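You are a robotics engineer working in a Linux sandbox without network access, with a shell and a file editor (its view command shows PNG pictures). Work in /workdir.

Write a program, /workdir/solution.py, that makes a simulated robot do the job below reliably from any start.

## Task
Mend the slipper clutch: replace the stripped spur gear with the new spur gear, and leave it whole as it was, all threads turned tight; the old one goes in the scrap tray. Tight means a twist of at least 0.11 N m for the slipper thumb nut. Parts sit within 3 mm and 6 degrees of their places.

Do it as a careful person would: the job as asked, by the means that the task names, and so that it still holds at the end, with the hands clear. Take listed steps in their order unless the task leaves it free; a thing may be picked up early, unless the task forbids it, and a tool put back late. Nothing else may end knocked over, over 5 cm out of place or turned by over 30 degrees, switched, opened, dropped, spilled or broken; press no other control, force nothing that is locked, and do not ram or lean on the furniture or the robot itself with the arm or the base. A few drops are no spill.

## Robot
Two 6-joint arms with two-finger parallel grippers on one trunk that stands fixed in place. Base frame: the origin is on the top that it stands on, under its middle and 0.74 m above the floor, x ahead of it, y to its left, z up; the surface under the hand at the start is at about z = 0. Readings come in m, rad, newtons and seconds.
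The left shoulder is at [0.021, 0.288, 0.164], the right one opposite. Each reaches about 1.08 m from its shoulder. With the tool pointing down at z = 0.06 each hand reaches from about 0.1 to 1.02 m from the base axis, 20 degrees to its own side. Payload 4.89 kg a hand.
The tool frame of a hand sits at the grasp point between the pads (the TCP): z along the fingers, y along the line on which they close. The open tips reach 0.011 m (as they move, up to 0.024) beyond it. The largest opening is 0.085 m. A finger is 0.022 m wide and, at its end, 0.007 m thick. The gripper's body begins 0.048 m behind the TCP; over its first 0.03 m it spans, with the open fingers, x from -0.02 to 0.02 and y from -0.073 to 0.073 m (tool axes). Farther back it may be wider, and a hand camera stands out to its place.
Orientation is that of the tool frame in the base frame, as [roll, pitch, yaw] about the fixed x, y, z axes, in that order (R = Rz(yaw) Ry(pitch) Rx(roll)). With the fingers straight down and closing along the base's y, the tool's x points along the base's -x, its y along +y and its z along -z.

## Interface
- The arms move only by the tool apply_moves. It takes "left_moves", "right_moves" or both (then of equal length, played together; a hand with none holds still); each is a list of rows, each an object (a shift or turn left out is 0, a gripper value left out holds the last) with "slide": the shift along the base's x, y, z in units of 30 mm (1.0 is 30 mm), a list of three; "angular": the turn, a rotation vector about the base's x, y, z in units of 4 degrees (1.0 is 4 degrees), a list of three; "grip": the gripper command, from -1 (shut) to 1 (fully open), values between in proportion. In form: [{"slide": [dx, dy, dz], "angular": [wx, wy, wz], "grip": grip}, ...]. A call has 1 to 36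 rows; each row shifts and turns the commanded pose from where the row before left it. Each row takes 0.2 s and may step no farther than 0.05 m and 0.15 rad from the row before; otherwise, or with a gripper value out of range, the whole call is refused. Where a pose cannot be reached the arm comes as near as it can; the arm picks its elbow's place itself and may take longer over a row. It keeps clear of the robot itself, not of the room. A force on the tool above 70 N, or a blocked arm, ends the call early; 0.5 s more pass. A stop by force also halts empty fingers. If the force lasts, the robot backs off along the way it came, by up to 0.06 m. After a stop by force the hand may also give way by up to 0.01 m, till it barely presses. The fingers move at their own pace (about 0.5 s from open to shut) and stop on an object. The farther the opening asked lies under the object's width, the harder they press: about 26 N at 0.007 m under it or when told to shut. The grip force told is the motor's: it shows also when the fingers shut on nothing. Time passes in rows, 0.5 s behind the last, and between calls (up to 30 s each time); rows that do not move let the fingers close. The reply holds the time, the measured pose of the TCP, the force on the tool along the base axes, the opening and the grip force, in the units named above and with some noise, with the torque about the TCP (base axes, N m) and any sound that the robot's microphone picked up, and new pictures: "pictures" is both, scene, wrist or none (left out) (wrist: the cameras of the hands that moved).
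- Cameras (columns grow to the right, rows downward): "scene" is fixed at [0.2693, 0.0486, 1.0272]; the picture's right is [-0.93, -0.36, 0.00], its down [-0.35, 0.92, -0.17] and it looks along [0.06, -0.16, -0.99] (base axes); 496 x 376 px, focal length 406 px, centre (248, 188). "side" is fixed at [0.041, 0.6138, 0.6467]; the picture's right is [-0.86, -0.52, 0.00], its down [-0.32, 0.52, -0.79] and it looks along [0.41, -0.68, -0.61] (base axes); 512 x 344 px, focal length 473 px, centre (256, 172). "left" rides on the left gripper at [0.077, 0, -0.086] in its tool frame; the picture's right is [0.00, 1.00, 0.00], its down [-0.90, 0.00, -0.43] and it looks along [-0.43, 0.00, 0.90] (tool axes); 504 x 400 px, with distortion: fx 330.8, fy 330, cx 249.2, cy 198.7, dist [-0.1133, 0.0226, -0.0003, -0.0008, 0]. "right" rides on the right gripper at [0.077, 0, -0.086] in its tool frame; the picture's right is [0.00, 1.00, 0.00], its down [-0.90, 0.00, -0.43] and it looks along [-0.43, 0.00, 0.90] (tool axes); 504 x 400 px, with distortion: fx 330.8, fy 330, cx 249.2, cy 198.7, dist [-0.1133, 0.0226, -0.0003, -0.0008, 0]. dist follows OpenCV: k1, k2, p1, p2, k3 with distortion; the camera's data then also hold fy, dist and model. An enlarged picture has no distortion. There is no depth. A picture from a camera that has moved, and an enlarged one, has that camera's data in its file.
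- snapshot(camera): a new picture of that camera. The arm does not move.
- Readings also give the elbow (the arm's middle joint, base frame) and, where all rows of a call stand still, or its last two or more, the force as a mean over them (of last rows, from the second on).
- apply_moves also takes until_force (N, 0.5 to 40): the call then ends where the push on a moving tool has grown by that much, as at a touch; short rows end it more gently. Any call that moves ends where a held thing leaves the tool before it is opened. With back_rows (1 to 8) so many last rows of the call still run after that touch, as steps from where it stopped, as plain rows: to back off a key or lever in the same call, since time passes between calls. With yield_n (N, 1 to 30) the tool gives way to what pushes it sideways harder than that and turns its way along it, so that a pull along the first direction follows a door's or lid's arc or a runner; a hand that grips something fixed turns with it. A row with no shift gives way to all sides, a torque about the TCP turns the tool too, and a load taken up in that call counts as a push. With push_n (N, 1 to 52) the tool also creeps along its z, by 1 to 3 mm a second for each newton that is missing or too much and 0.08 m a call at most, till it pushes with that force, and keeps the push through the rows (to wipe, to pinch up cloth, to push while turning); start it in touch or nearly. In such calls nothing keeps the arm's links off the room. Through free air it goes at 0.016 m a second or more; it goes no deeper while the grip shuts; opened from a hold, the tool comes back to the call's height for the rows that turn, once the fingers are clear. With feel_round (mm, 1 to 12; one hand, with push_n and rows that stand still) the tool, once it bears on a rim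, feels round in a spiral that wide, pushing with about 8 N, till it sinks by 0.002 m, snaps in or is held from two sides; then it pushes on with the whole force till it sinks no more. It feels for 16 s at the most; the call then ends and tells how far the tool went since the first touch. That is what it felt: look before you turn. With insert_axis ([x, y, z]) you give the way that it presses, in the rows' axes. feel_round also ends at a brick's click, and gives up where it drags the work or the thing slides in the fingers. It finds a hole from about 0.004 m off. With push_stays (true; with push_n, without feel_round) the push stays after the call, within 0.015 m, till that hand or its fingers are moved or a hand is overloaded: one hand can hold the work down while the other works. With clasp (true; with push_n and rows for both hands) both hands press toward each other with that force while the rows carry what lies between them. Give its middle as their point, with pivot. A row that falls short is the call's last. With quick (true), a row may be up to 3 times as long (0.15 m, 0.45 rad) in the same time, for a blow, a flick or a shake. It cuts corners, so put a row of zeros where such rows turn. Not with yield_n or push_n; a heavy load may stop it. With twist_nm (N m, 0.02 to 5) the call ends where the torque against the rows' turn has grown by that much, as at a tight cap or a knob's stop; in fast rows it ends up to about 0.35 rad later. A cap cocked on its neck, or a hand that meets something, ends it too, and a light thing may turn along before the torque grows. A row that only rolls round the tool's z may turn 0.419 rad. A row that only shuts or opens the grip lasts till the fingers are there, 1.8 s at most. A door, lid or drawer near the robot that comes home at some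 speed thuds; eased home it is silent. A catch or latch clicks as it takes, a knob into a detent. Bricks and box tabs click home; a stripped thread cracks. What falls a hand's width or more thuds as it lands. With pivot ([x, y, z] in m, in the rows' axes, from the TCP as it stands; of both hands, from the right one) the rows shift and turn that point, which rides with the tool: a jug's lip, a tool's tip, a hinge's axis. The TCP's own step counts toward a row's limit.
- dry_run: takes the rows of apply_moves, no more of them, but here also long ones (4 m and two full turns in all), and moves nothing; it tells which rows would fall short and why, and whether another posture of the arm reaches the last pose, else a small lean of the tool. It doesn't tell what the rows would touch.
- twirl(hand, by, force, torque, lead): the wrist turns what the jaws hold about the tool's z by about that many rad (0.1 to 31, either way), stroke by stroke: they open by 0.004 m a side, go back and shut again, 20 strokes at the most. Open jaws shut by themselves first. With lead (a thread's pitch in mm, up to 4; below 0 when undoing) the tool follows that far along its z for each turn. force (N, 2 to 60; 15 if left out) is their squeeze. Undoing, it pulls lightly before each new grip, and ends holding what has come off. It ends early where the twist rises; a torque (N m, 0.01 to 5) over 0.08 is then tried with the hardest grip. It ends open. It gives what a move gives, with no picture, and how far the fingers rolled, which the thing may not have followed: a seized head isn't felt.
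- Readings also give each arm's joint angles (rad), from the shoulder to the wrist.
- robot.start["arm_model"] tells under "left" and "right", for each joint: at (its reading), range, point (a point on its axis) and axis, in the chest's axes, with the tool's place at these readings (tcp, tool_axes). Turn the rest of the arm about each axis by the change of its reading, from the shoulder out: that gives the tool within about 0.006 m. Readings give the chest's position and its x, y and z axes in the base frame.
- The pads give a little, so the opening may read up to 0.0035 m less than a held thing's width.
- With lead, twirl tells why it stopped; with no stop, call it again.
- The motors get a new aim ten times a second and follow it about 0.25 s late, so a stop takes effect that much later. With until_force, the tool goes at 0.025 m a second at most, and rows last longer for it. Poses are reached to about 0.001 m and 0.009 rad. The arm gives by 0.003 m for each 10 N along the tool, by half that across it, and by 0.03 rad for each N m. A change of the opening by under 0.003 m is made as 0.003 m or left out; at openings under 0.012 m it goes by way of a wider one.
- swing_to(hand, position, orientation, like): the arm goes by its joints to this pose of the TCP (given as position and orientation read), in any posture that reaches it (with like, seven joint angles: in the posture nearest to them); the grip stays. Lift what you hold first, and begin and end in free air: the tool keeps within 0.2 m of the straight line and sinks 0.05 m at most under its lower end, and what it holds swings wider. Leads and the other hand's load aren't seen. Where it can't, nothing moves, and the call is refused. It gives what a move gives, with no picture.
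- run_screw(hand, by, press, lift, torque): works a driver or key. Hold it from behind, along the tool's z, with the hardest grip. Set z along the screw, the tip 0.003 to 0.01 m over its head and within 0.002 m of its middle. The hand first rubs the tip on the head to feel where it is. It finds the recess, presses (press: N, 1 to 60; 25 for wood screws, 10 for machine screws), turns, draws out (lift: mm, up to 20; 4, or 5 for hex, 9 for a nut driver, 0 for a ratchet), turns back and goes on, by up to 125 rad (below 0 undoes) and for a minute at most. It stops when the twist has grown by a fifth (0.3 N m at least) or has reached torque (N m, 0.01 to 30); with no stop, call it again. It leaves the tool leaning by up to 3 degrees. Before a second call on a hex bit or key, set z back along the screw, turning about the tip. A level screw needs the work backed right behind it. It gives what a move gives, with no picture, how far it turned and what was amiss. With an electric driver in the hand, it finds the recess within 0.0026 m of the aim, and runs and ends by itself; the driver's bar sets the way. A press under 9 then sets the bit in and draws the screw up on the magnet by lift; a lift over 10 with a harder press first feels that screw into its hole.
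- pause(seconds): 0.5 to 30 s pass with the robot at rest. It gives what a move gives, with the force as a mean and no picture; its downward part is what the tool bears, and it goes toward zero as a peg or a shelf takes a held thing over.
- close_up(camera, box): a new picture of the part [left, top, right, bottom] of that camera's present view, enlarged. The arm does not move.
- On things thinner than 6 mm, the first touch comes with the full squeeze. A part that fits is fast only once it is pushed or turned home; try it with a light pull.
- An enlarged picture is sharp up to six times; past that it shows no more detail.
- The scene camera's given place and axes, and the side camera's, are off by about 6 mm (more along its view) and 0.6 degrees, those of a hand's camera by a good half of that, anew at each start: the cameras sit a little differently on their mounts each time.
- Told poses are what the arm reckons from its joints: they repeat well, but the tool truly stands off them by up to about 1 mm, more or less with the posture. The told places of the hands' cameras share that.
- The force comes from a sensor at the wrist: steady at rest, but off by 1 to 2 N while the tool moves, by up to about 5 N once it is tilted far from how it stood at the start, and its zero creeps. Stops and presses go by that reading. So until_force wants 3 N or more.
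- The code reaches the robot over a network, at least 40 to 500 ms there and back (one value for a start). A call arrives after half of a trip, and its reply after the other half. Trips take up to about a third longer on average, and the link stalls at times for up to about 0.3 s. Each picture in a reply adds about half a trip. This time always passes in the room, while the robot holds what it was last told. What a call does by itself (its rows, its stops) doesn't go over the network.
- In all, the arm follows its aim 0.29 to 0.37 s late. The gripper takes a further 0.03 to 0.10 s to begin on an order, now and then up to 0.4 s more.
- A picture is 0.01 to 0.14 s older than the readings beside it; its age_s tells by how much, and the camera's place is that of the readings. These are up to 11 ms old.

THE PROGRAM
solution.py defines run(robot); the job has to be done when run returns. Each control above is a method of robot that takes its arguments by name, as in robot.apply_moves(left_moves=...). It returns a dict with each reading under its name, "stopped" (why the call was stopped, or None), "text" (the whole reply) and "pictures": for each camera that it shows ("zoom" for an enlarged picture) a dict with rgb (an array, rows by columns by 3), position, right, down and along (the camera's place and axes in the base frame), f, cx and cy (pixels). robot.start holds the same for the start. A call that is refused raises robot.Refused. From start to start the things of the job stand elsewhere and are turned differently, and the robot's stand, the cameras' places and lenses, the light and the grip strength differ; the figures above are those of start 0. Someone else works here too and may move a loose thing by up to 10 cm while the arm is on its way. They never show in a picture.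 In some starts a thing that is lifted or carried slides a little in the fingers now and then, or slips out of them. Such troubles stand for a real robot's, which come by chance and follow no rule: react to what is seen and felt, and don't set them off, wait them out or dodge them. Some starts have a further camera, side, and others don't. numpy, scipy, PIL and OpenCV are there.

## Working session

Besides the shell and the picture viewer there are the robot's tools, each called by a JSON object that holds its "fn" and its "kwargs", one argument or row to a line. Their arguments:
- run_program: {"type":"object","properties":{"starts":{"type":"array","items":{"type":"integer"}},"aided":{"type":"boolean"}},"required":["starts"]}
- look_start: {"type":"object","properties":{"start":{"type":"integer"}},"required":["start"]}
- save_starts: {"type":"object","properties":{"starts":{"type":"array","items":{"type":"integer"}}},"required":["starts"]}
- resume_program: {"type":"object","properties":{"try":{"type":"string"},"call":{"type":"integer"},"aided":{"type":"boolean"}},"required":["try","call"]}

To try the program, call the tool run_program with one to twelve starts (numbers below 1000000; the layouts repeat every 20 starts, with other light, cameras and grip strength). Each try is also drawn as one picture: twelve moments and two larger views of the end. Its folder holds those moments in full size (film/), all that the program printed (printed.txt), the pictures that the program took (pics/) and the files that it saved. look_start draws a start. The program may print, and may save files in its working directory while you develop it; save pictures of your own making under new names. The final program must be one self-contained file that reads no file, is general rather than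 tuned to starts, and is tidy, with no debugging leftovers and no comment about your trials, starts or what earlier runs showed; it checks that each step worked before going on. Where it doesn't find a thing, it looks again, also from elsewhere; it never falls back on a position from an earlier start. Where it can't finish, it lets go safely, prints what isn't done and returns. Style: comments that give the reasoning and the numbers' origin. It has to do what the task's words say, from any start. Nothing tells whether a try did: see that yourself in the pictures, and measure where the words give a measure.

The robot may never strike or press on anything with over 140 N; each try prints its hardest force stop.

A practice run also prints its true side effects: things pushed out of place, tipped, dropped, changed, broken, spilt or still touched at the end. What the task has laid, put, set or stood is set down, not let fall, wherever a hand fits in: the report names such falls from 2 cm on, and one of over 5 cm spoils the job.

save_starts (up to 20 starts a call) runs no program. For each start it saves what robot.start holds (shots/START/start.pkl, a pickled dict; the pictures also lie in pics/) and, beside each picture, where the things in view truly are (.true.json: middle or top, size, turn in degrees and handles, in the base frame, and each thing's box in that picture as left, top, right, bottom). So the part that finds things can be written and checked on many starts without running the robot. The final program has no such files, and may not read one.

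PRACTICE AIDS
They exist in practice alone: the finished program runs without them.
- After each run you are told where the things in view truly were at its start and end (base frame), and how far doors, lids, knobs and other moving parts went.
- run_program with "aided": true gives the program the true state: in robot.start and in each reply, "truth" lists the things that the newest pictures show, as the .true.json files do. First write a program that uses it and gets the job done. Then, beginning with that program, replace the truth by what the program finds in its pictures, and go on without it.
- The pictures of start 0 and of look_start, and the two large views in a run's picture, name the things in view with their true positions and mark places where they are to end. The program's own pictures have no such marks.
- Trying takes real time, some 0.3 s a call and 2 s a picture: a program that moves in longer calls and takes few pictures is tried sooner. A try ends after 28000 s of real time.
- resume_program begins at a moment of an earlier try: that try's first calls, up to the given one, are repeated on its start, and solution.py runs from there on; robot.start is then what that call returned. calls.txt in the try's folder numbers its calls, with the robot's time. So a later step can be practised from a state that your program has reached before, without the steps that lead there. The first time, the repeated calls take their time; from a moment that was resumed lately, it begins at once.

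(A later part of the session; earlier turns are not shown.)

```bash
cd /workdir; mkdir -p dev; cat > dev/base.py <<'EOF'
import numpy as np, cv2, pickle
from scipy.spatial.transform import Rotation as Rot
from PIL import Image
def down(yaw=0.0, tilt=0.0):
    return Rot.from_euler('z',yaw)*Rot.from_euler('y',tilt)*Rot.from_euler('xyz',[np.pi,0,np.pi])
class A:
    def __init__(s,robot,hand):
        s.r=robot; s.h=hand; s.last=robot.start; s.n=0
    def pos(s): return np.array(s.last[s.h+'_position'])
    def rot(s): return Rot.from_euler('xyz',s.last[s.h+'_orientation'])
    def rows(s,rows,**k):
        s.last=s.r.apply_moves(**{s.h+'_moves':rows},**k); return s.last
    def go(s,p=None,R=None,grip=None,step=0.03,astep=0.12,hold=0,**k):
        d=np.zeros(3) if p is None else np.array(p)-s.pos()
        w=np.zeros(3) if R is None else (R*s.rot().inv()).as_rotvec()
        n=int(max(1,np.ceil(np.linalg.norm(d)/step),np.ceil(np.linalg.norm(w)/astep)))
        row={'slide':list(d/n/0.03),'angular':list(w/n/np.radians(4))}
        if grip is not None: row['grip']=grip
        rows=[row]*n+[{}]*hold
        while rows:
            o=s.rows(rows[:36],**k); rows=rows[36:]
            if o['stopped']: break
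        return o
    def grip(s,w): return s.rows([{'grip':float(np.clip(w/0.085*2-1,-1,1))}])
    def show(s,tag=''):
        o=s.last;h=s.h
        print(tag,'t',o['t'],'p',o[h+'_position'],'o',o[h+'_orientation'],'F',o[h+'_contact_force'],'T',o[h+'_ft_torque'],'open',o[h+'_opening'],'gf',o[h+'_gripper_force'],'stop',o['stopped'])
def proj(c,P):
    d=np.array(P)-c['position']; x=d@c['right']/(d@c['along']); y=d@c['down']/(d@c['along'])
    if 'dist' in c:
        k1,k2,p1,p2,k3=c['dist']; r=x*x+y*y; g=1+k1*r+k2*r*r+k3*r**3
        x,y=x*g+2*p1*x*y+p2*(r+2*x*x),y*g+p1*(r+2*y*y)+2*p2*x*y
    return np.array([c['cx']+c['f']*x,c['cy']+c.get('fy',c['f'])*y])
def zoom(robot,cam,c,P,half,name=None):
    u=proj(c,P); H,W=c['rgb'].shape[:2]
    b=[int(max(0,u[0]-half)),int(max(0,u[1]-half*H/W)),int(min(W,u[0]+half)),int(min(H,u[1]+half*H/W))]
    o=robot.close_up(camera=cam,box=b); z=o['pictures']['zoom']
    if name: Image.fromarray(z['rgb']).save(name+'.png')
    return z
EOF
cat dev/base.py > solution.py; cat >> solution.py <<'EOF'
def run(robot):
    print(robot.start['truth'])
    S=np.array([0.262,-0.018,0.1])
    a=A(robot,'left')
    c=robot.start['pictures']['side']
    zoom(robot,'side',c,S,40,'z_side')
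    a.go([0.35,0.08,0.36])
    o=a.go([0.25,0.06,0.22],down(0,-0.75),pictures='both'); a.show(); print(o['text'])
    c=o['pictures']['left']
    for i,(u,v) in enumerate([(150,100),(350,100),(150,220),(350,220)]):
        z=robot.close_up(camera='left',box=[u-120,v-95,u+120,v+95]); 
        print({k:v for k,v in z['pictures']['zoom'].items() if k!='rgb'},z['pictures']['zoom']['rgb'].shape)
    a.go([0.25,0.06,0.25],down())
    o=a.go([S[0],S[1],0.17],down(),pictures='both'); a.show()
    zoom(robot,'left',o['pictures']['left'],S,90,'z_top')
    o=a.go([S[0]+0.06,S[1],0.17],down(0,0.43),pictures='both'); a.show()
    zoom(robot,'left',o['pictures']['left'],S,90,'z_top2')
    o=a.go([S[0],0.117,0.17],down(),pictures='both'); a.show()
    o=a.go([S[0],0.117,0.07],down(),pictures='both'); a.show()
    zoom(robot,'left',o['pictures']['left'],[S[0],0.117,0.02],90,'z_new')
    o=a.go([S[0],0.117,0.19],down()); a.show()
    o=a.go([S[0],0.08,0.19],down(-np.pi/2),pictures='both'); a.show()
    o=a.go([S[0],0.06,0.12],down(-np.pi/2,-0.5),pictures='both'); a.show()
    zoom(robot,'left',o['pictures']['left'],S,90,'z_obl')
    o=a.go([S[0],0.08,0.25],down(),pictures='both'); a.show()
EOF
```

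```text
(no output)
```

{"fn": "run_program", "kwargs": {
  "starts": [0],
  "aided": true
}}

```text
start 0: the program ran to its end; ended at 27 s after 20 calls; force stops 0; side effects: none; picture: runs/002_start0/film.png
truly, at the start (base frame, m): new spur gear middle [0.262, 0.117, 0.02], turned -90.0 degrees; slipper plate middle [0.262, -0.018, 0.093], turned -90.0 degrees; slipper spring middle [0.262, -0.018, 0.105], turned -90.0 degrees; slipper thumb nut middle [0.262, -0.018, 0.119], turned -90.0 degrees; stripped spur gear middle [0.262, -0.018, 0.085], turned -90.0 degrees; scrap tray top [0.262, -0.178, 0.013], turned -90.0 degrees; leaflet middle [0.517, 0.057, 0.133], turned -88.0 degrees; scrap tray middle [0.262, -0.178, 0.018], turned -90.0 degrees; clamped gearbox middle [0.254, -0.022, 0.065], turned -90.0 degrees
truly, at the end (base frame, m): new spur gear middle [0.262, 0.117, 0.02], turned -90.0 degrees; slipper plate middle [0.262, -0.018, 0.093], turned -90.0 degrees; slipper spring middle [0.262, -0.018, 0.105], turned -90.0 degrees; slipper thumb nut middle [0.262, -0.018, 0.119], turned -90.0 degrees; stripped spur gear middle [0.262, -0.018, 0.085], turned -90.0 degrees; scrap tray top [0.262, -0.178, 0.013], turned -90.0 degrees; clamped gearbox middle [0.254, -0.022, 0.065], turned -90.0 degrees; repair board middle [0.262, -0.018, 0.012], turned -90.0 degrees; leaflet middle [0.517, 0.057, 0.133], turned -88.0 degrees; scrap tray middle [0.262, -0.178, 0.018], turned -90.0 degrees
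811]
right_position: [0.5636, -0.2792, 0.3136]
right_orientation: [-3.141, 0.0, -3.142]
right_contact_force: [-0.2, 0.0, -0.1]
right_ft_torque: [0.0, -0.04, 0.0]
right_opening: 0.0852
right_gripper_force: 0.1
right_joint angles: [0.014, 0.035, 0.0, 1.621, 1.655, 1.571, 0.014]
right_elbow: [0.0751, -0.413, 0.5888]
left joints allow a turn about the tool's z of: [4.014, -1.92]
chest position: [-0.0001, 0.0001, 0.164]
chest axes: [[1.0, 0.0, 0.0], [0.0, 1.0, 0.0], [0.0, 0.0, 1.0]]
{'position': array([0.1348, 0.0605, 0.2321]), 'right': array([ 2.0e-04,  1.0e+00, -2.8e-03]), 'down': array([0.3696, 0.0026, 0.9291]), 'along': array([ 0.9292, -0.0012, -0.3696]), 'f': 628.0, 'cx': 458.3, 'cy': 402.4, 'age_s': 0.02} (396, 504, 3)
{'position': array([0.1349, 0.0605, 0.2322]), 'right': array([ 3.0e-04,  1.0e+00, -2.4e-03]), 'down': array([0.3702, 0.0022, 0.9289]), 'along': array([ 0.9289, -0.0012, -0.3702]), 'f': 625.5, 'cx': 41.4, 'cy': 402.4, 'age_s': 0.026} (396, 504, 3)
{'position': array([0.1349, 0.0605, 0.2322]), 'right': array([ 3.0e-04,  1.0e+00, -2.4e-03]), 'down': array([0.3704, 0.0022, 0.9288]), 'along': array([ 0.9288, -0.0012, -0.3704]), 'f': 646.3, 'cx': 459.5, 'cy': 152.4, 'age_s': 0.042} (396, 504, 3)
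{'position': array([0.1349, 0.0605, 0.2322]), 'right': array([ 3.0e-04,  1.0e+00, -2.4e-03]), 'down': array([0.3704, 0.0022, 0.9288]), 'along': array([ 0.9288, -0.0012, -0.3704]), 'f': 643.9, 'cx': 40.6, 'cy': 152.4, 'age_s': 0.025} (396, 504, 3)
 t 9.2 p [0.2617, -0.0171, 0.1693] o [3.14, 0.0, 3.138] F [0.5, 0.2, 0.5] T [-0.03, 0.07, 0.02] open 0.0852 gf 0.1 stop None
 t 11.3 p [0.3225, -0.0184, 0.171] o [3.14, -0.431, -3.138] F [-0.3, -0.6, -0.8] T [0.05, 0.0, -0.05] open 0.0852 gf 0.0 stop None
 t 13.4 p [0.2615, 0.1169, 0.1693] o [-3.138, 0.003, -3.136] F [0.3, -0.2, -0.3] T [0.05, 0.04, 0.0] open 0.0852 gf 0.1 stop None
 t 15.1 p [0.262, 0.117, 0.0703] o [3.138, -0.004, 3.138] F [0.3, 0.0, 0.2] T [-0.01, 0.04, 0.02] open 0.0852 gf 0.0 stop None
 t 17.1 p [0.2621, 0.1171, 0.1897] o [-3.138, 0.004, 3.138] F [0.0, 0.0, -0.3] T [0.01, 0.0, -0.01] open 0.0852 gf 0.1 stop None
 t 20.7 p [0.2622, 0.0805, 0.1896] o [3.14, -0.002, 1.576] F [0.3, 0.4, 0.0] T [-0.06, 0.06, 0.0] open 0.0852 gf 0.1 stop None
 t 22.5 p [0.2625, 0.0604, 0.1205] o [3.141, 0.499, 1.571] F [-0.4, -0.6, 0.3] T [0.09, -0.03, 0.05] open 0.0852 gf 0.1 stop None
 t 26.6 p [0.2618, 0.08, 0.2487] o [-3.138, 0.005, 3.142] F [0.3, -0.2, -0.3] T [0.01, 0.04, -0.02] open 0.0852 gf 0.0 stop None
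```

```bash
cd /workdir; ls -R runs/002_start0; cat runs/002_start0/calls.txt; head -c 2500 runs/002_start0/printed.txt
```

```text
runs/002_start0:
calls.txt
film
film.png
pics
printed.txt
solution.py
z_new.png
z_obl.png
z_side.png
z_top.png
z_top2.png

runs/002_start0/film:
00_0s.png
01_5s.png
02_9s.png
03_9s.png
04_11s.png
05_13s.png
06_15s.png
07_21s.png
08_23s.png
09_23s.png
10_27s.png
11_27s.png

runs/002_start0/pics:
000_left.json
000_left.png
000_right.json
000_right.png
000_scene.json
000_scene.png
000_side.json
000_side.png
001_zoom.json
001_zoom.png
003_left.json
003_left.png
003_scene.json
003_scene.png
004_zoom.json
004_zoom.png
005_zoom.json
005_zoom.png
006_zoom.json
006_zoom.png
007_zoom.json
007_zoom.png
009_left.json
009_left.png
009_scene.json
009_scene.png
010_zoom.json
010_zoom.png
011_left.json
011_left.png
011_scene.json
011_scene.png
012_zoom.json
012_zoom.png
013_left.json
013_left.png
013_scene.json
013_scene.png
014_left.json
014_left.png
014_scene.json
014_scene.png
015_zoom.json
015_zoom.png
017_left.json
017_left.png
017_scene.json
017_scene.png
018_left.json
018_left.png
018_scene.json
018_scene.png
019_zoom.json
019_zoom.png
020_left.json
020_left.png
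020_scene.json
020_scene.png
1 0.1 s close_up
2 2.5 s apply_moves
3 4.6 s apply_moves
4 4.8 s close_up
5 5.2 s close_up
6 5.3 s close_up
7 5.5 s close_up
8 7.7 s apply_moves
9 9.2 s apply_moves
10 9.5 s close_up
11 11.3 s apply_moves
12 11.5 s close_up
13 13.4 s apply_moves
14 15.1 s apply_moves
15 15.3 s close_up
16 17.1 s apply_moves
17 20.7 s apply_moves
18 22.5 s apply_moves
19 22.8 s close_up
20 26.6 s apply_moves
[{'name': 'new spur gear', 'centre': [0.262, 0.117, 0.02], 'size': [0.051, 0.051, 0.008], 'yaw': -90.0, 'tilt': 0, 'foot_top_z': [0.016, 0.024]}, {'name': 'slipper plate', 'centre': [0.262, -0.018, 0.093], 'size': [0.032, 0.032, 0.009], 'yaw': -90.0, 'tilt': 0, 'foot_top_z': [0.089, 0.098]}, {'name': 'slipper spring', 'centre': [0.262, -0.018, 0.105], 'size': [0.014, 0.014, 0.014], 'yaw': -90.0, 'tilt': 0, 'foot_top_z': [0.098, 0.112]}, {'name': 'slipper thumb nut', 'centre': [0.262, -0.018, 0.119], 'size': [0.024, 0.024, 0.014], 'yaw': -90.0, 'tilt': 0, 'foot_top_z': [0.112, 0.126]}, {'name': 'stripped spur gear', 'centre': [0.262, -0.018, 0.085], 'size': [0.051, 0.051, 0.008], 'yaw': -90.0, 'tilt': 0, 'foot_top_z': [0.081, 0.089]}, {'name': 'scrap tray', 'top': [0.262, -0.178, 0.013], 'size': [0.084, 0.068], 'yaw': -90.0}, {'name': 'leaflet', 'centre': [0.517, 0.057, 0.133], 'size': [0.42, 0.193, 0.265], 'yaw': -88.0, 'tilt': 0, 'foot_top_z': [0.0, 0.265]}, {'name': 'scrap tray', 'centre': [0.262, -0.178, 0.018], 'size': [0.092, 0.076, 0.018], 'yaw': -90.0, 'tilt': 0, 'foot_top_z': [0.009, 0.027]}, {'name': 'clamped gearbox', 'centre': [0.254, -0.022, 0.065], 'size': [0.132, 0.1, 0.113], 'yaw': -90.0, 'tilt': 0, 'foot_top_z': [0.009, 0.122]}]
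 t 4.6 p [0.2498, 0.06, 0.2213] o [-3.138, 0.748, -3.138] F [0.5, 0.9, 0.8] T [-0.08, 0.14, -0.06] open 0.0852 gf 0.0 stop None
t: 4.6
left_position: [0.2498, 0.06, 0.2213]
left_orientation: [-3.138, 0.748, -3.138]
left_contact_force: [0.5, 0.9, 0.8]
left_ft_torque: [-0.08, 0.14, -0.06]
left_opening: 0.0852
left_gripper_force: 0.0
left_joint angles: [1.121, -0.195, 0.0, 2.361, 2.553, 2.229, 0.988]
left_elbow: [0.0181, 0.4911, 0.5811]
right_position: [0.5636, -0.2792, 0.3136]
right_orientation: [-3.141, 0.0, -3.142]
right_contact_force: [-0.2, 0.0, -0.1]
right_ft_torque: [0.0, -0.04, 0.0]
right_opening: 0.0852
right_gripper_force: 0.1
right_joint angles: [0.014, 0.035, 0.0, 1.621, 1.655, 1.571, 0.014]
right_elbow: [0.0751, -0.413, 0.5888]
left joints allow a turn about the tool's z of: [4.014, -1.92]
chest position: [-0.0001, 0.0001, 0.164]
chest axes: [[1.0, 0.0, 0.0], [0.0, 1.0, 0.0], [0.0, 0.0, 1.0]]
{'position': array([0.1348, 0.0605, 0.2321]), 'right': array([ 2.0e-04,  1.0e+00, -2.8e-03]), 'down': array([0.3696, 0.0026, 0.9291]), 'along': array([ 0.9292, -0.0012, -0.3696]), 'f': 628.0, 'cx': 458.3, 'cy': 402.4, 'age_s': 0.02} (396, 504, 3)
{'position': array([0.1349, 0.0605, 0.2322]), 'right': array([ 3.0e-04, 
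```

View /workdir/runs/002_start0/film.png

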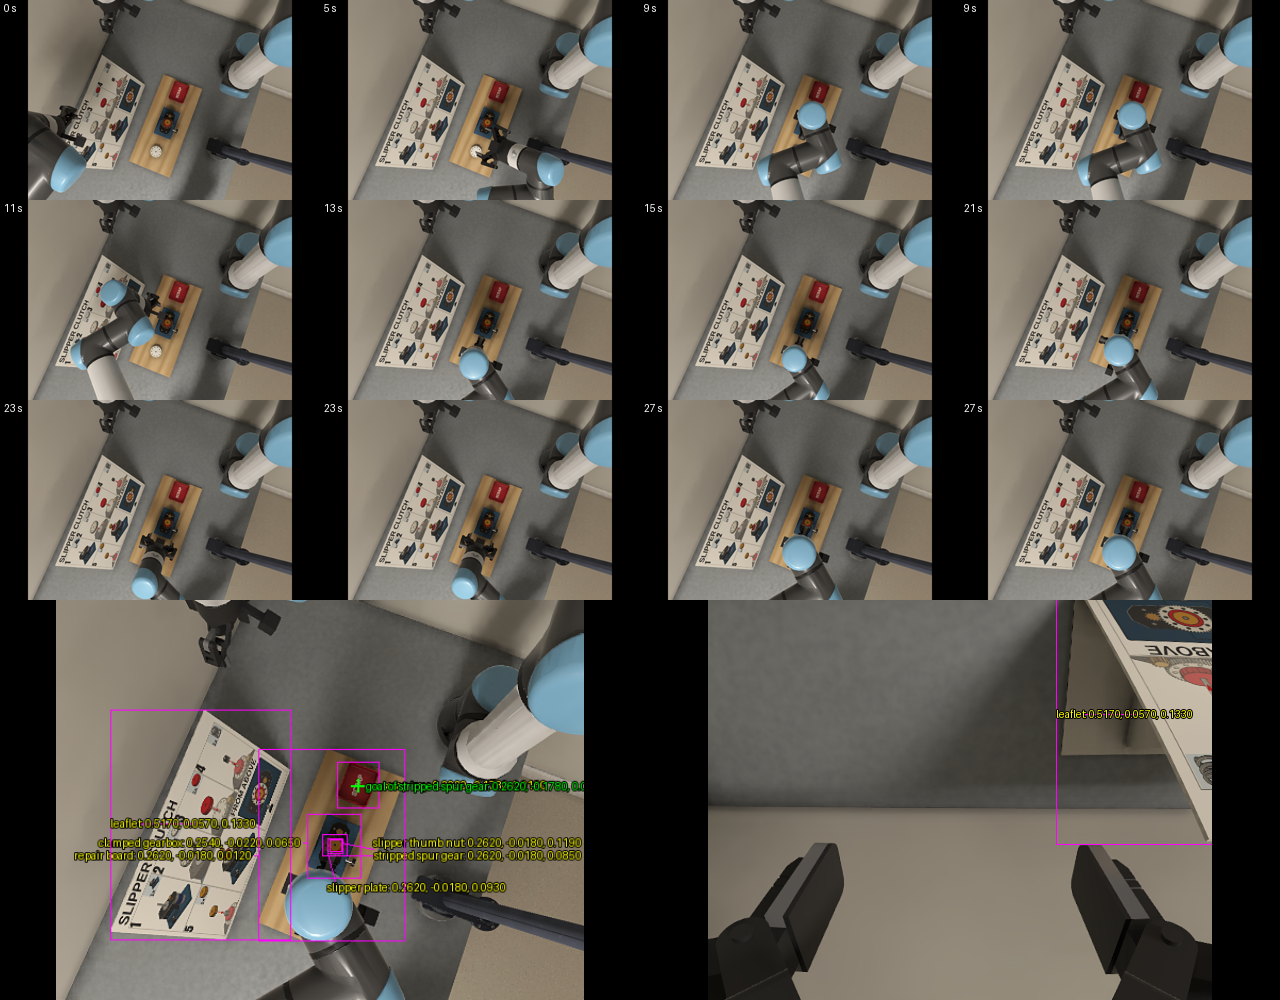

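```bash
cd /workdir; cat > dev/mont.py <<'EOF'
import sys
from PIL import Image, ImageDraw
out=sys.argv[1]; cols=int(sys.argv[2]); fs=sys.argv[3:]
ims=[]
for f in fs:
    rot=f.endswith('@'); f=f.rstrip('@')
    im=Image.open(f).convert('RGB')
    if rot: im=im.rotate(180)
    ImageDraw.Draw(im).text((3,3),'/'.join(f.split('/')[-3:]),fill=(0,255,0))
    ims.append(im)
w=max(i.width for i in ims);h=max(i.height for i in ims)
W=Image.new('RGB',(w*cols,h*((len(ims)+cols-1)//cols)))
for j,im in enumerate(ims): W.paste(im,((j%cols)*w,(j//cols)*h))
W.save(out)
EOF
P=runs/002_start0/pics; python3 dev/mont.py /tmp/a.png 3 $P/007_zoom.png@ $P/006_zoom.png@ $P/003_left.png@ $P/005_zoom.png@ $P/004_zoom.png@ $P/001_zoom.png; python3 dev/mont.py /tmp/b.png 4 $P/009_left.png $P/010_zoom.png $P/011_left.png $P/012_zoom.png $P/013_left.png $P/014_left.png $P/015_zoom.png $P/017_left.png $P/018_left.png $P/019_zoom.png $P/020_left.png
```

```text
(no output)
```

View /tmp/a.png

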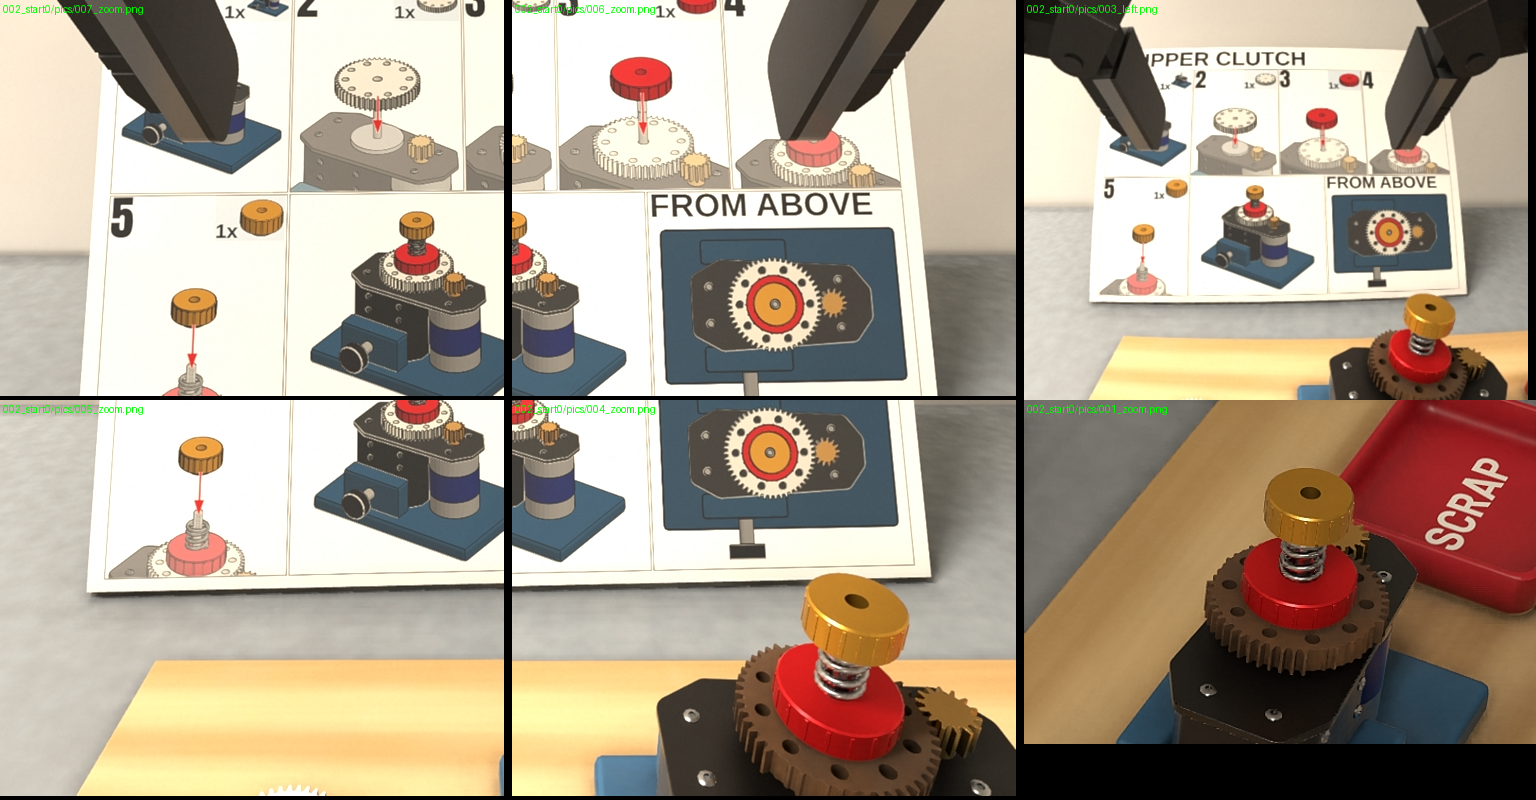

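View /tmp/b.png

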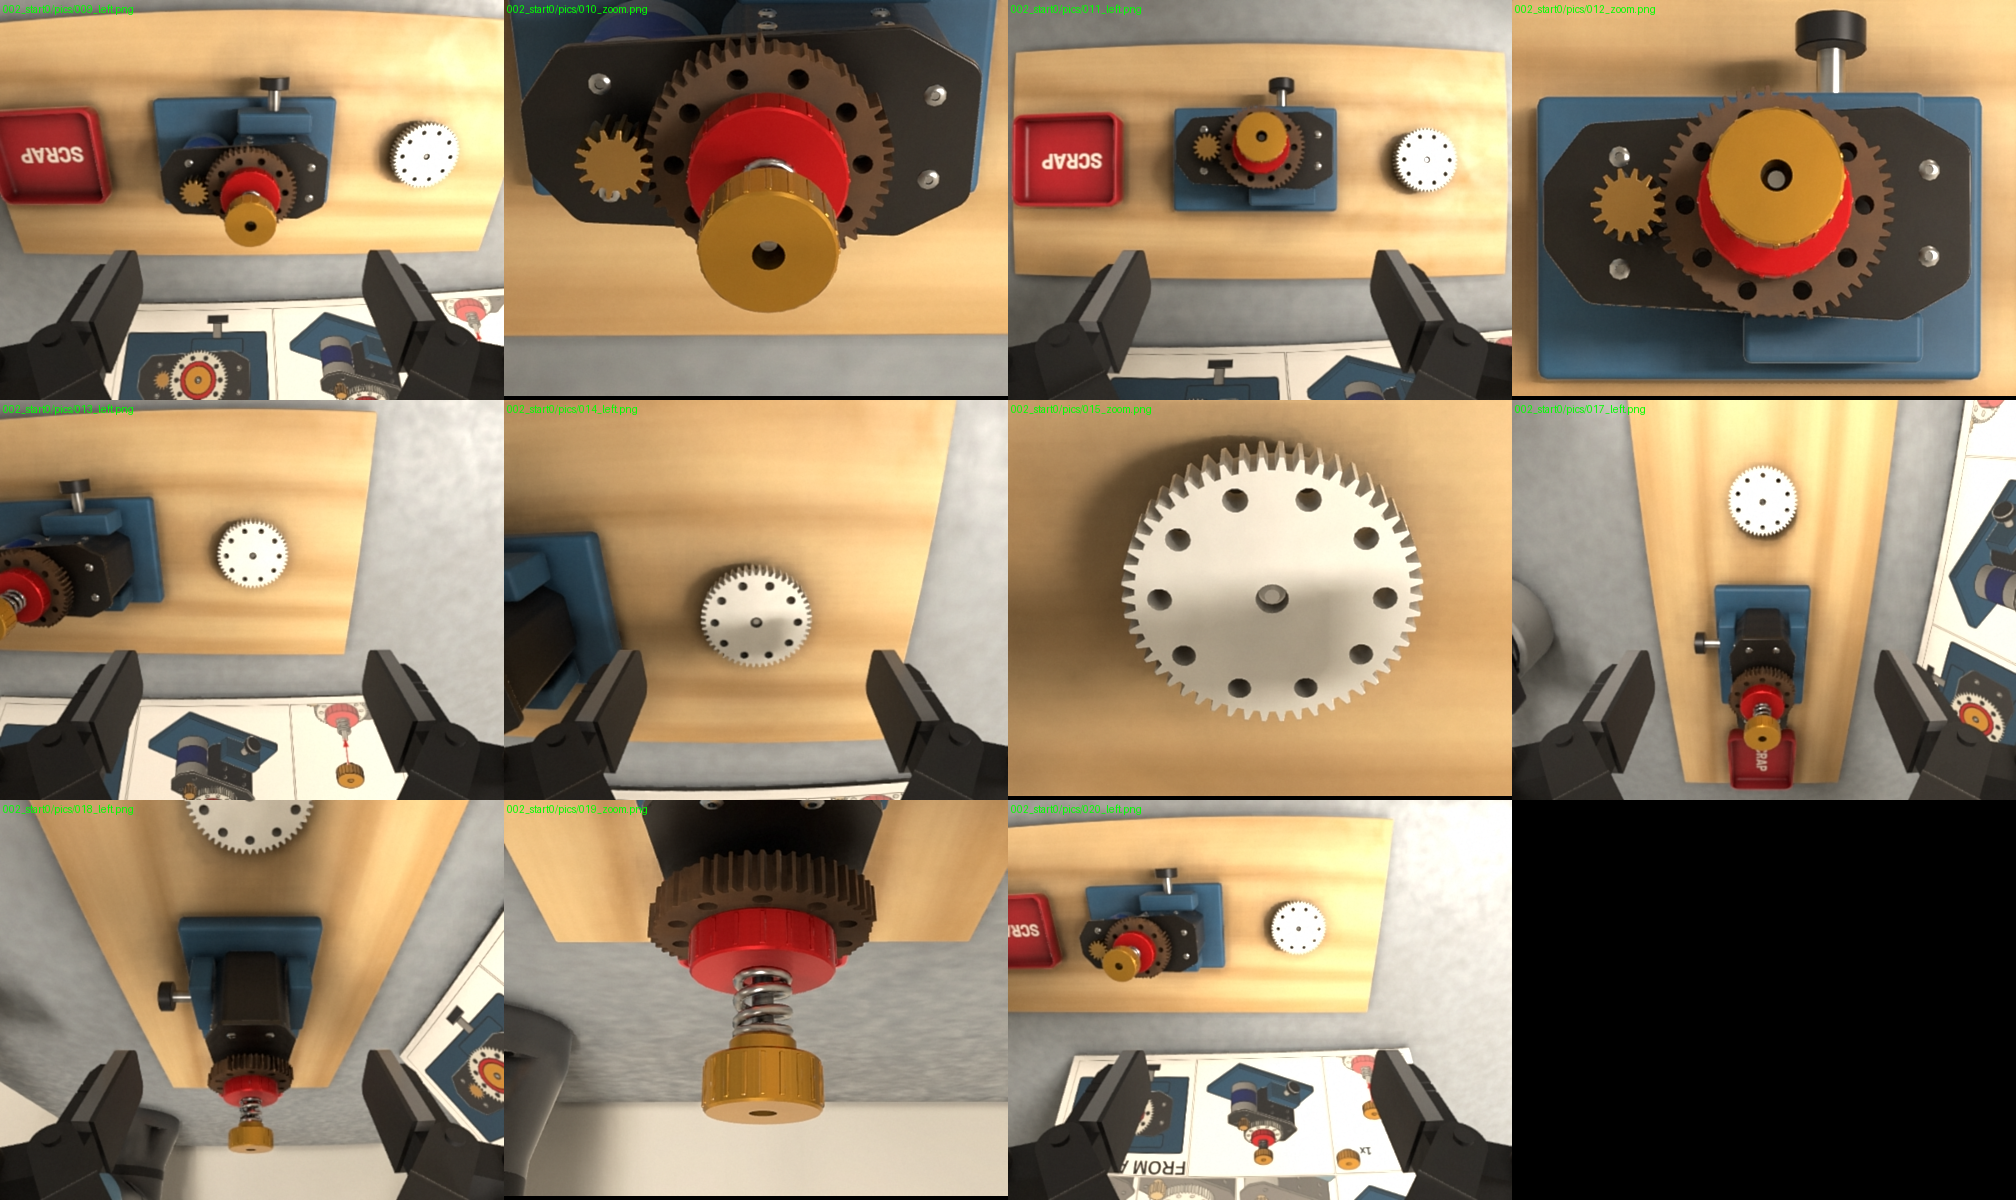

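```bash
cd /workdir; cat dev/base.py > solution.py; cat >> solution.py <<'EOF'
def tr(o,names=None):
    for t in o.get('truth',[]):
        if 'centre' in t and t['name'] not in('leaflet','repair board','clamped gearbox','scrap tray'): print('    ',t['name'],t['centre'],t['yaw'],t['tilt'],t['foot_top_z'])
def brief(o):
    print('   |',' / '.join(l for l in o['text'].split('\n') if not l.startswith(('right_','left_','chest','t:'))))
def run(robot):
    S=np.array([0.262,-0.018,0.1])
    a=A(robot,'left')
    c=robot.start['pictures']['side']
    R=down(-np.pi/2)
    a.go([0.30,0.10,0.34],R)
    a.go([0.325,0.12,0.08],down())
    for w in [0.085,0.06,0.05,0.032,0.024,0.014,0.0]:
        a.grip(w); a.go([0.325,0.12+0.0,0.042],down(),hold=2) if False else None
    a.grip(0.085)
    a.go([0.335,0.07,0.08],down())
    for w in [0.085,0.06,0.05,0.032,0.024,0.014,0.0]:
        a.grip(w); a.go([0.335,0.07,0.040],down(),hold=2)
        a.go([0.335,0.07,0.015],down(),step=0.001,until_force=4); 
        a.show('touch %g'%w); a.last=robot.pause(seconds=0.6); a.show('  rest')
        a.go([0.335,0.07,0.040],down())
    a.grip(0.04)
    a.go([0.30,0.07,0.19],down())
    a.go([S[0],S[1],0.18],R)
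    a.go([S[0],S[1],0.140],R,hold=2,pictures='wrist'); a.show('at nut')
    o=a.grip(0.018); a.show('grip')
    o=robot.snapshot(camera='left'); zoom(robot,'left',o['pictures']['left'],[S[0],S[1],0.122],60); zoom(robot,'side',c,S,40)
    o=robot.twirl(hand='left',by=-31,lead=-0.8); a.last=o; a.show('twirl'); brief(o)
    o=robot.snapshot(camera='left'); tr(o); zoom(robot,'side',c,S,40)
EOF
```

```text
(no output)
```

{"fn": "run_program", "kwargs": {
  "starts": [0],
  "aided": true
}}

```text
start 0: the program ran to its end; ended at 153 s after 57 calls; force stops 0; side effects: none; picture: runs/003_start0/film.png
truly, at the start (base frame, m): new spur gear middle [0.262, 0.117, 0.02], turned -90.0 degrees; slipper plate middle [0.262, -0.018, 0.093], turned -90.0 degrees; slipper spring middle [0.262, -0.018, 0.105], turned -90.0 degrees; slipper thumb nut middle [0.262, -0.018, 0.119], turned -90.0 degrees; stripped spur gear middle [0.262, -0.018, 0.085], turned -90.0 degrees; scrap tray top [0.262, -0.178, 0.013], turned -90.0 degrees; leaflet middle [0.517, 0.057, 0.133], turned -88.0 degrees; scrap tray middle [0.262, -0.178, 0.018], turned -90.0 degrees; clamped gearbox middle [0.254, -0.022, 0.065], turned -90.0 degrees
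truly, at the end (base frame, m): new spur gear middle [0.262, 0.117, 0.02], turned -90.0 degrees; slipper plate middle [0.263, -0.018, 0.094], turned -90.0 degrees; slipper spring middle [0.263, -0.018, 0.105], turned -90.0 degrees; slipper thumb nut middle [0.262, -0.018, 0.121], turned 100.0 degrees; stripped spur gear middle [0.263, -0.018, 0.085], turned -90.0 degrees; scrap tray top [0.262, -0.178, 0.013], turned -90.0 degrees; clamped gearbox middle [0.254, -0.022, 0.065], turned -90.0 degrees; repair board middle [0.262, -0.018, 0.012], turned -90.0 degrees; scrap tray middle [0.262, -0.178, 0.018], turned -90.0 degrees; leaflet middle [0.517, 0.057, 0.133], turned -88.0 degrees
1] open 0.0504 gf 0.4 stop None
touch 0.032 t 49.5 p [0.3355, 0.0697, 0.032] o [-3.141, 0.0, -3.14] F [0.5, -0.1, 0.6] T [0.02, 0.05, 0.01] open 0.0324 gf 0.4 stop stopped in row 11 (left hand): the force on the tool changed by as much as was asked; the commanded pose now lies on the row's line, as far along as the tool got
  rest t 50.7 p [0.3355, 0.0697, 0.032] o [-3.141, 0.002, -3.14] F [0.4, 0.0, 0.2] T [0.01, 0.07, 0.01] open 0.0324 gf 0.5 stop None
touch 0.024 t 56.9 p [0.3342, 0.0699, 0.0329] o [3.141, 0.0, -3.14] F [0.1, -0.1, 0.4] T [0.02, 0.0, 0.03] open 0.0244 gf 0.0 stop stopped in row 10 (left hand): the force on the tool changed by as much as was asked; the commanded pose now lies on the row's line, as far along as the tool got
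  rest t 58.1 p [0.3342, 0.0699, 0.0329] o [3.141, 0.002, -3.14] F [0.2, 0.1, 0.2] T [0.01, 0.03, 0.03] open 0.0244 gf 0.2 stop None
touch 0.014 t 64.1 p [0.3345, 0.0697, 0.033] o [3.141, 0.0, -3.14] F [0.2, 0.2, 0.6] T [-0.02, 0.01, 0.02] open 0.0144 gf 0.1 stop stopped in row 10 (left hand): the force on the tool changed by as much as was asked; the commanded pose now lies on the row's line, as far along as the tool got
  rest t 65.3 p [0.3345, 0.0697, 0.0331] o [3.141, 0.0, -3.14] F [0.1, 0.2, 0.2] T [-0.02, 0.02, 0.02] open 0.0144 gf 0.0 stop None
touch 0 t 71.3 p [0.3345, 0.0695, 0.0327] o [-3.142, 0.0, 3.135] F [0.4, -0.4, 0.7] T [0.03, 0.05, 0.01] open 0.0 gf 16.0 stop stopped in row 9 (left hand): the force on the tool changed by as much as was asked; the commanded pose now lies on the row's line, as far along as the tool got
  rest t 72.5 p [0.3345, 0.0695, 0.0327] o [-3.142, 0.002, 3.135] F [0.4, -0.2, 0.5] T [0.03, 0.06, 0.02] open 0.0 gf 19.0 stop None
at nut t 81.7 p [0.2625, -0.0178, 0.1404] o [3.14, 0.0, 1.566] F [0.3, 0.0, -0.1] T [0.0, 0.05, 0.03] open 0.04 gf 0.0 stop None
grip t 83.6 p [0.2617, -0.018, 0.1403] o [3.141, 0.0, 1.566] F [-0.1, 0.2, 0.0] T [-0.04, 0.05, 0.02] open 0.024 gf 15.9 stop None
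twirl t 152.3 p [0.262, -0.0169, 0.1422] o [3.133, 0.009, -1.41] F [-0.1, -0.3, -0.5] T [0.05, 0.0, 0.01] open 0.036 gf 0.0 stop None
   | fingers rolled: -15.882 / strokes: 6
     new spur gear [0.262, 0.117, 0.02] -90.0 0 [0.016, 0.024]
     slipper plate [0.263, -0.018, 0.094] -90.0 0 [0.089, 0.098]
     slipper spring [0.263, -0.018, 0.105] -90.0 0 [0.098, 0.112]
     slipper thumb nut [0.262, -0.018, 0.121] 100.0 0 [0.114, 0.128]
     stripped spur gear [0.263, -0.018, 0.085] -90.0 0 [0.081, 0.089]
```

```bash
cd /workdir; R=runs/003_start0; grep touch $R/printed.txt | cut -c1-130; ls $R/pics | grep png; python3 dev/mont.py /tmp/a.png 3 $(ls $R/pics/*.png | grep -v 000_)
```

```text
touch 0.085 t 25.6 p [0.3352, 0.0705, 0.0196] o [-3.14, 0.0, 3.138] F [0.3, 0.0, 0.9] T [0.0, 0.05, 0.01] open 0.0852 gf 0.2 stop 
touch 0.06 t 34.1 p [0.3345, 0.0701, 0.0275] o [-3.14, 0.002, -3.138] F [0.4, 0.4, 1.2] T [0.02, 0.07, 0.02] open 0.0604 gf 0.0 st
touch 0.05 t 42.0 p [0.3344, 0.0692, 0.0296] o [-3.141, 0.0, -3.14] F [0.0, -0.3, 0.5] T [0.04, -0.02, 0.01] open 0.0504 gf 0.0 st
touch 0.032 t 49.5 p [0.3355, 0.0697, 0.032] o [-3.141, 0.0, -3.14] F [0.5, -0.1, 0.6] T [0.02, 0.05, 0.01] open 0.0324 gf 0.4 sto
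touch 0.024 t 56.9 p [0.3342, 0.0699, 0.0329] o [3.141, 0.0, -3.14] F [0.1, -0.1, 0.4] T [0.02, 0.0, 0.03] open 0.0244 gf 0.0 stop
touch 0.014 t 64.1 p [0.3345, 0.0697, 0.033] o [3.141, 0.0, -3.14] F [0.2, 0.2, 0.6] T [-0.02, 0.01, 0.02] open 0.0144 gf 0.1 stop
touch 0 t 71.3 p [0.3345, 0.0695, 0.0327] o [-3.142, 0.0, 3.135] F [0.4, -0.4, 0.7] T [0.03, 0.05, 0.01] open 0.0 gf 16.0 stop sto
000_left.png
000_right.png
000_scene.png
000_side.png
061_left.png
064_left.png
065_zoom.png
066_zoom.png
069_left.png
070_zoom.png
```

View /tmp/a.png

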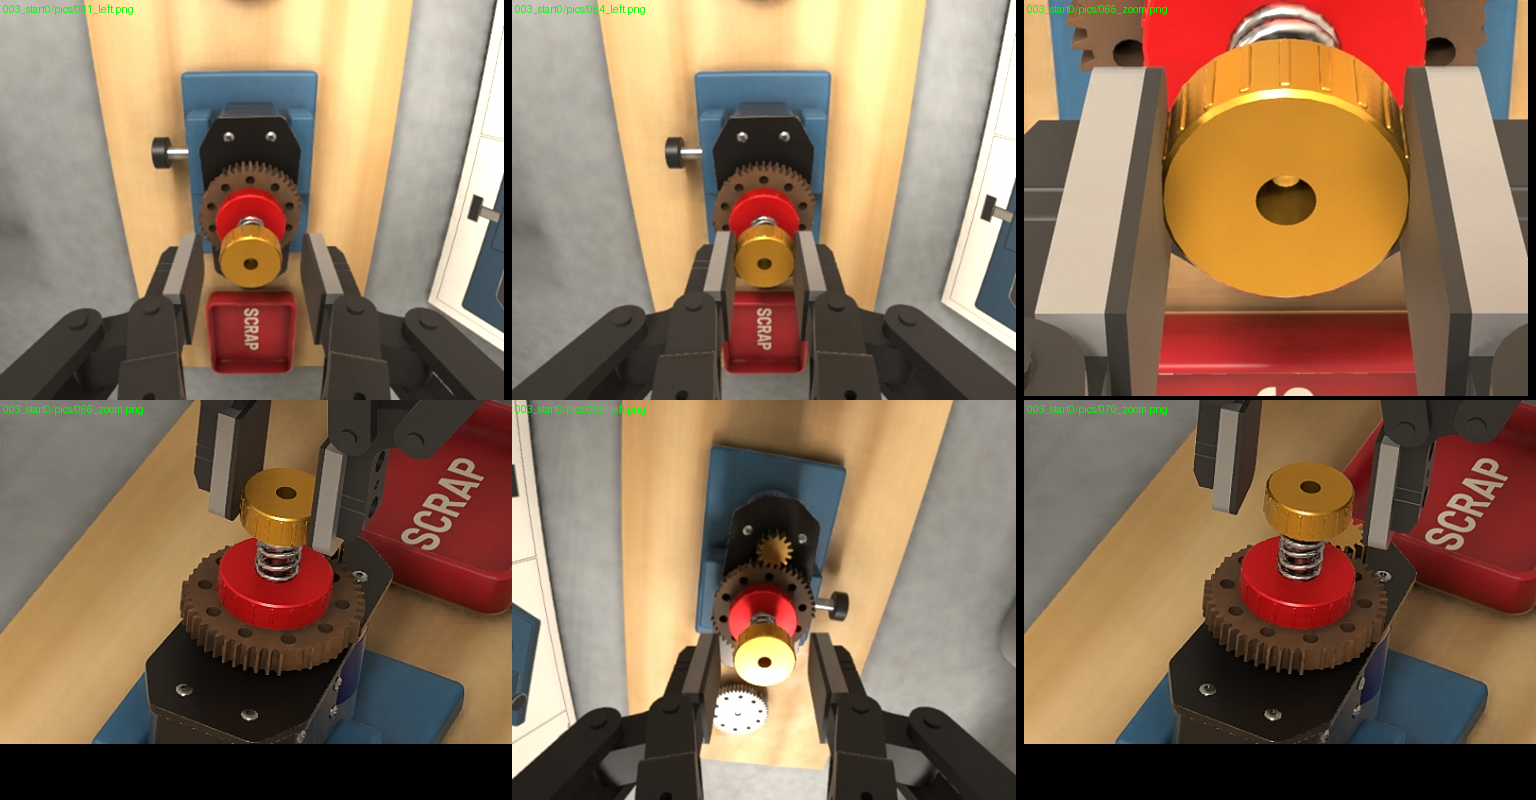

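```bash
cd /workdir; cat >> dev/base.py <<'EOF'
def tr(o,names=None):
    for t in o.get('truth',[]):
        if 'centre' in t and t['name'] not in('leaflet','repair board','clamped gearbox','scrap tray'): print('    ',t['name'],t['centre'],t['yaw'],t['tilt'],t['foot_top_z'])
def brief(o):
    print('   |',' / '.join(l for l in o['text'].split('\n') if not l.startswith(('right_','left_','chest','t:'))))
SIDE={'position':np.array([0.041,0.6138,0.6467]),'right':np.array([-0.8554,-0.518,0]),'down':np.array([-0.3169,0.5233,-0.791]),'along':np.array([0.4097,-0.6766,-0.6118]),'f':472.6,'cx':256,'cy':172,'rgb':np.zeros((344,512,3))}
EOF
tail -5 runs/003_start0/calls.txt; cat dev/base.py > solution.py; cat >> solution.py <<'EOF'
def run(robot):
    S=np.array([0.262,-0.018,0.1]); c=SIDE
    a=A(robot,'left'); a.last=robot.pause(seconds=0.5); a.show()
    for i in range(4):
        o=robot.twirl(hand='left',by=-31,lead=-0.8); a.last=o; a.show('twirl'); brief(o); print(list(o.keys()))
        o=robot.snapshot(camera='left'); tr(o); zoom(robot,'side',c,S,40)
        if a.last['left_opening']<0.03: break
EOF
```

```text
53 83.9 s close_up
54 84.0 s close_up
55 152.3 s twirl
56 152.4 s snapshot
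57 152.5 s close_up
```

{"fn": "resume_program", "kwargs": {
  "try": "003_start0",
  "call": 68,
  "aided": true
}}

```text
refused: call: 1 to 57 in that try
```

{"fn": "resume_program", "kwargs": {
  "try": "003_start0",
  "call": 55,
  "aided": true
}}

```text
start 0: the program ran to its end; ended at 263 s after 7 calls; force stops 0; side effects: spur nut is still touched; picture: runs/004_start0/film.png
truly, at the start (base frame, m): new spur gear middle [0.262, 0.117, 0.02], turned -90.0 degrees; slipper plate middle [0.262, -0.018, 0.093], turned -90.0 degrees; slipper spring middle [0.262, -0.018, 0.105], turned -90.0 degrees; slipper thumb nut middle [0.262, -0.018, 0.119], turned -90.0 degrees; stripped spur gear middle [0.262, -0.018, 0.085], turned -90.0 degrees; scrap tray top [0.262, -0.178, 0.013], turned -90.0 degrees; leaflet middle [0.517, 0.057, 0.133], turned -88.0 degrees; scrap tray middle [0.262, -0.178, 0.018], turned -90.0 degrees; clamped gearbox middle [0.254, -0.022, 0.065], turned -90.0 degrees
truly, at the end (base frame, m): new spur gear middle [0.262, 0.117, 0.02], turned -90.0 degrees; slipper plate middle [0.262, -0.018, 0.094], turned -90.0 degrees; slipper spring middle [0.262, -0.018, 0.105], turned -90.0 degrees; slipper thumb nut middle [0.262, -0.018, 0.128], turned -79.0 degrees; stripped spur gear middle [0.262, -0.018, 0.085], turned -90.0 degrees; scrap tray top [0.262, -0.178, 0.013], turned -90.0 degrees; clamped gearbox middle [0.254, -0.022, 0.065], turned -90.0 degrees; repair board middle [0.262, -0.018, 0.012], turned -90.0 degrees; scrap tray middle [0.262, -0.178, 0.018], turned -90.0 degrees; leaflet middle [0.517, 0.057, 0.133], turned -88.0 degrees
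 t 153.4 p [0.262, -0.017, 0.1421] o [3.133, 0.008, -1.41] F [0.0, -0.3, -0.5] T [0.05, 0.0, 0.01] open 0.036 gf 0.1 stop None
twirl t 215.9 p [0.2622, -0.0172, 0.1435] o [3.128, 0.016, -1.406] F [-0.3, 0.2, -0.2] T [-0.03, -0.03, 0.01] open 0.036 gf 0.0 stop None
   | fingers rolled: -12.566 / strokes: 5
['stopped', 'text', 't', 'left_position', 'left_orientation', 'left_contact_force', 'left_mean force', 'left_ft_torque', 'left_opening', 'left_gripper_force', 'left_joint angles', 'left_elbow', 'right_position', 'right_orientation', 'right_contact_force', 'right_mean force', 'right_ft_torque', 'right_opening', 'right_gripper_force', 'right_joint angles', 'right_elbow', 'chest position', 'chest axes', 'fingers rolled', 'strokes', 'truth', 'pictures']
     new spur gear [0.262, 0.117, 0.02] -90.0 0 [0.016, 0.024]
     slipper plate [0.263, -0.018, 0.094] -90.0 0 [0.089, 0.098]
     slipper spring [0.263, -0.018, 0.105] -90.0 0 [0.098, 0.112]
     slipper thumb nut [0.262, -0.018, 0.122] 101.0 0 [0.115, 0.129]
     stripped spur gear [0.263, -0.018, 0.085] -90.0 0 [0.081, 0.089]
twirl t 262.3 p [0.262, -0.0182, 0.1493] o [3.124, 0.019, -1.405] F [-0.2, 0.0, -0.8] T [-0.01, -0.01, 0.0] open 0.024 gf 25.6 stop it has come off its thread and is still held
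   | fingers rolled: -9.425 / strokes: 4 / stopped: it has come off its thread and is still held
['stopped', 'text', 't', 'left_position', 'left_orientation', 'left_contact_force', 'left_ft_torque', 'left_opening', 'left_gripper_force', 'left_joint angles', 'left_elbow', 'right_position', 'right_orientation', 'right_contact_force', 'right_ft_torque', 'right_opening', 'right_gripper_force', 'right_joint angles', 'right_elbow', 'chest position', 'chest axes', 'fingers rolled', 'strokes', 'truth', 'pictures']
     new spur gear [0.262, 0.117, 0.02] -90.0 0 [0.016, 0.024]
     slipper plate [0.262, -0.018, 0.094] -90.0 0 [0.089, 0.098]
     slipper spring [0.262, -0.018, 0.105] -90.0 0 [0.098, 0.112]
     slipper thumb nut [0.262, -0.018, 0.128] -79.0 0 [0.121, 0.135]
     stripped spur gear [0.262, -0.018, 0.085] -90.0 0 [0.081, 0.089]
```

```bash
cd /workdir; tail -5 runs/004_start0/calls.txt; cat dev/base.py > solution.py; cat >> solution.py <<'EOF'
def reach(w): return np.interp(w,[0,0.014,0.024,0.032,0.05,0.06,0.085],[0.0237,0.024,0.0238,0.023,0.0206,0.0185,0.0106])
def run(robot):
    S=np.array([0.262,-0.018,0.1]); c=SIDE
    a=A(robot,'left'); a.last=robot.pause(seconds=0.5); a.show()
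    R=down(-np.pi/2)
    def pic(P,half=60,side=True):
        o=robot.snapshot(camera='left'); tr(o); zoom(robot,'left',o['pictures']['left'],P,half)
        if side: zoom(robot,'side',c,P,40)
    def put(xy,z):
        a.go([*xy,0.18]); a.go([*xy,z+0.006],hold=2); a.show('over')
        a.go([*xy,z-0.004],step=0.001,until_force=3); a.show('touch')
        a.grip(a.last['left_opening']+0.012); a.go([*xy,0.07],hold=1); pic([*xy,0.02],side=False); a.go([*xy,0.18])
    a.go([*S[:2],0.18]); 
    a.go(R=down(-0.01)); a.go(R=R)
    put([0.32,0.08],0.009+0.004+0.0238)
    for name,w,z0,zt,xy in [('spring',0.014,0.098,0.1005,[0.32,0.17]),('plate',0.032,0.089,0.091,[0.20,0.17]),('gear',0.051,0.081,0.0825,[0.262,-0.178])]:
        a.go([*S[:2],0.18],R,grip=(w+0.014)/0.0425-1)
        a.go([*S[:2],zt+reach(w)],R,hold=2); a.show('at '+name); pic([*S[:2],zt+0.005])
        a.grip(w-0.005); a.show('grip'); pic([*S[:2],zt+0.005])
        a.go([*S[:2],0.165],step=0.005,hold=2); a.show('lifted'); brief(a.last); pic([*S[:2],0.135])
        put(xy,0.009+(0.004 if name=='gear' else 0)+zt-z0+reach(w))
    a.grip(0.085)
    a.go([*S[:2],0.16],R,hold=2); pic([*S[:2],0.1])
    a.go([S[0],S[1]+0.07,0.12],down(-np.pi/2,-0.5),hold=2); pic([*S[:2],0.1])
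    a.go([*S[:2],0.18],R,hold=2)
EOF
```

```text
58 216.0 s snapshot
59 216.2 s close_up
60 262.3 s twirl
61 262.4 s snapshot
62 262.6 s close_up
```

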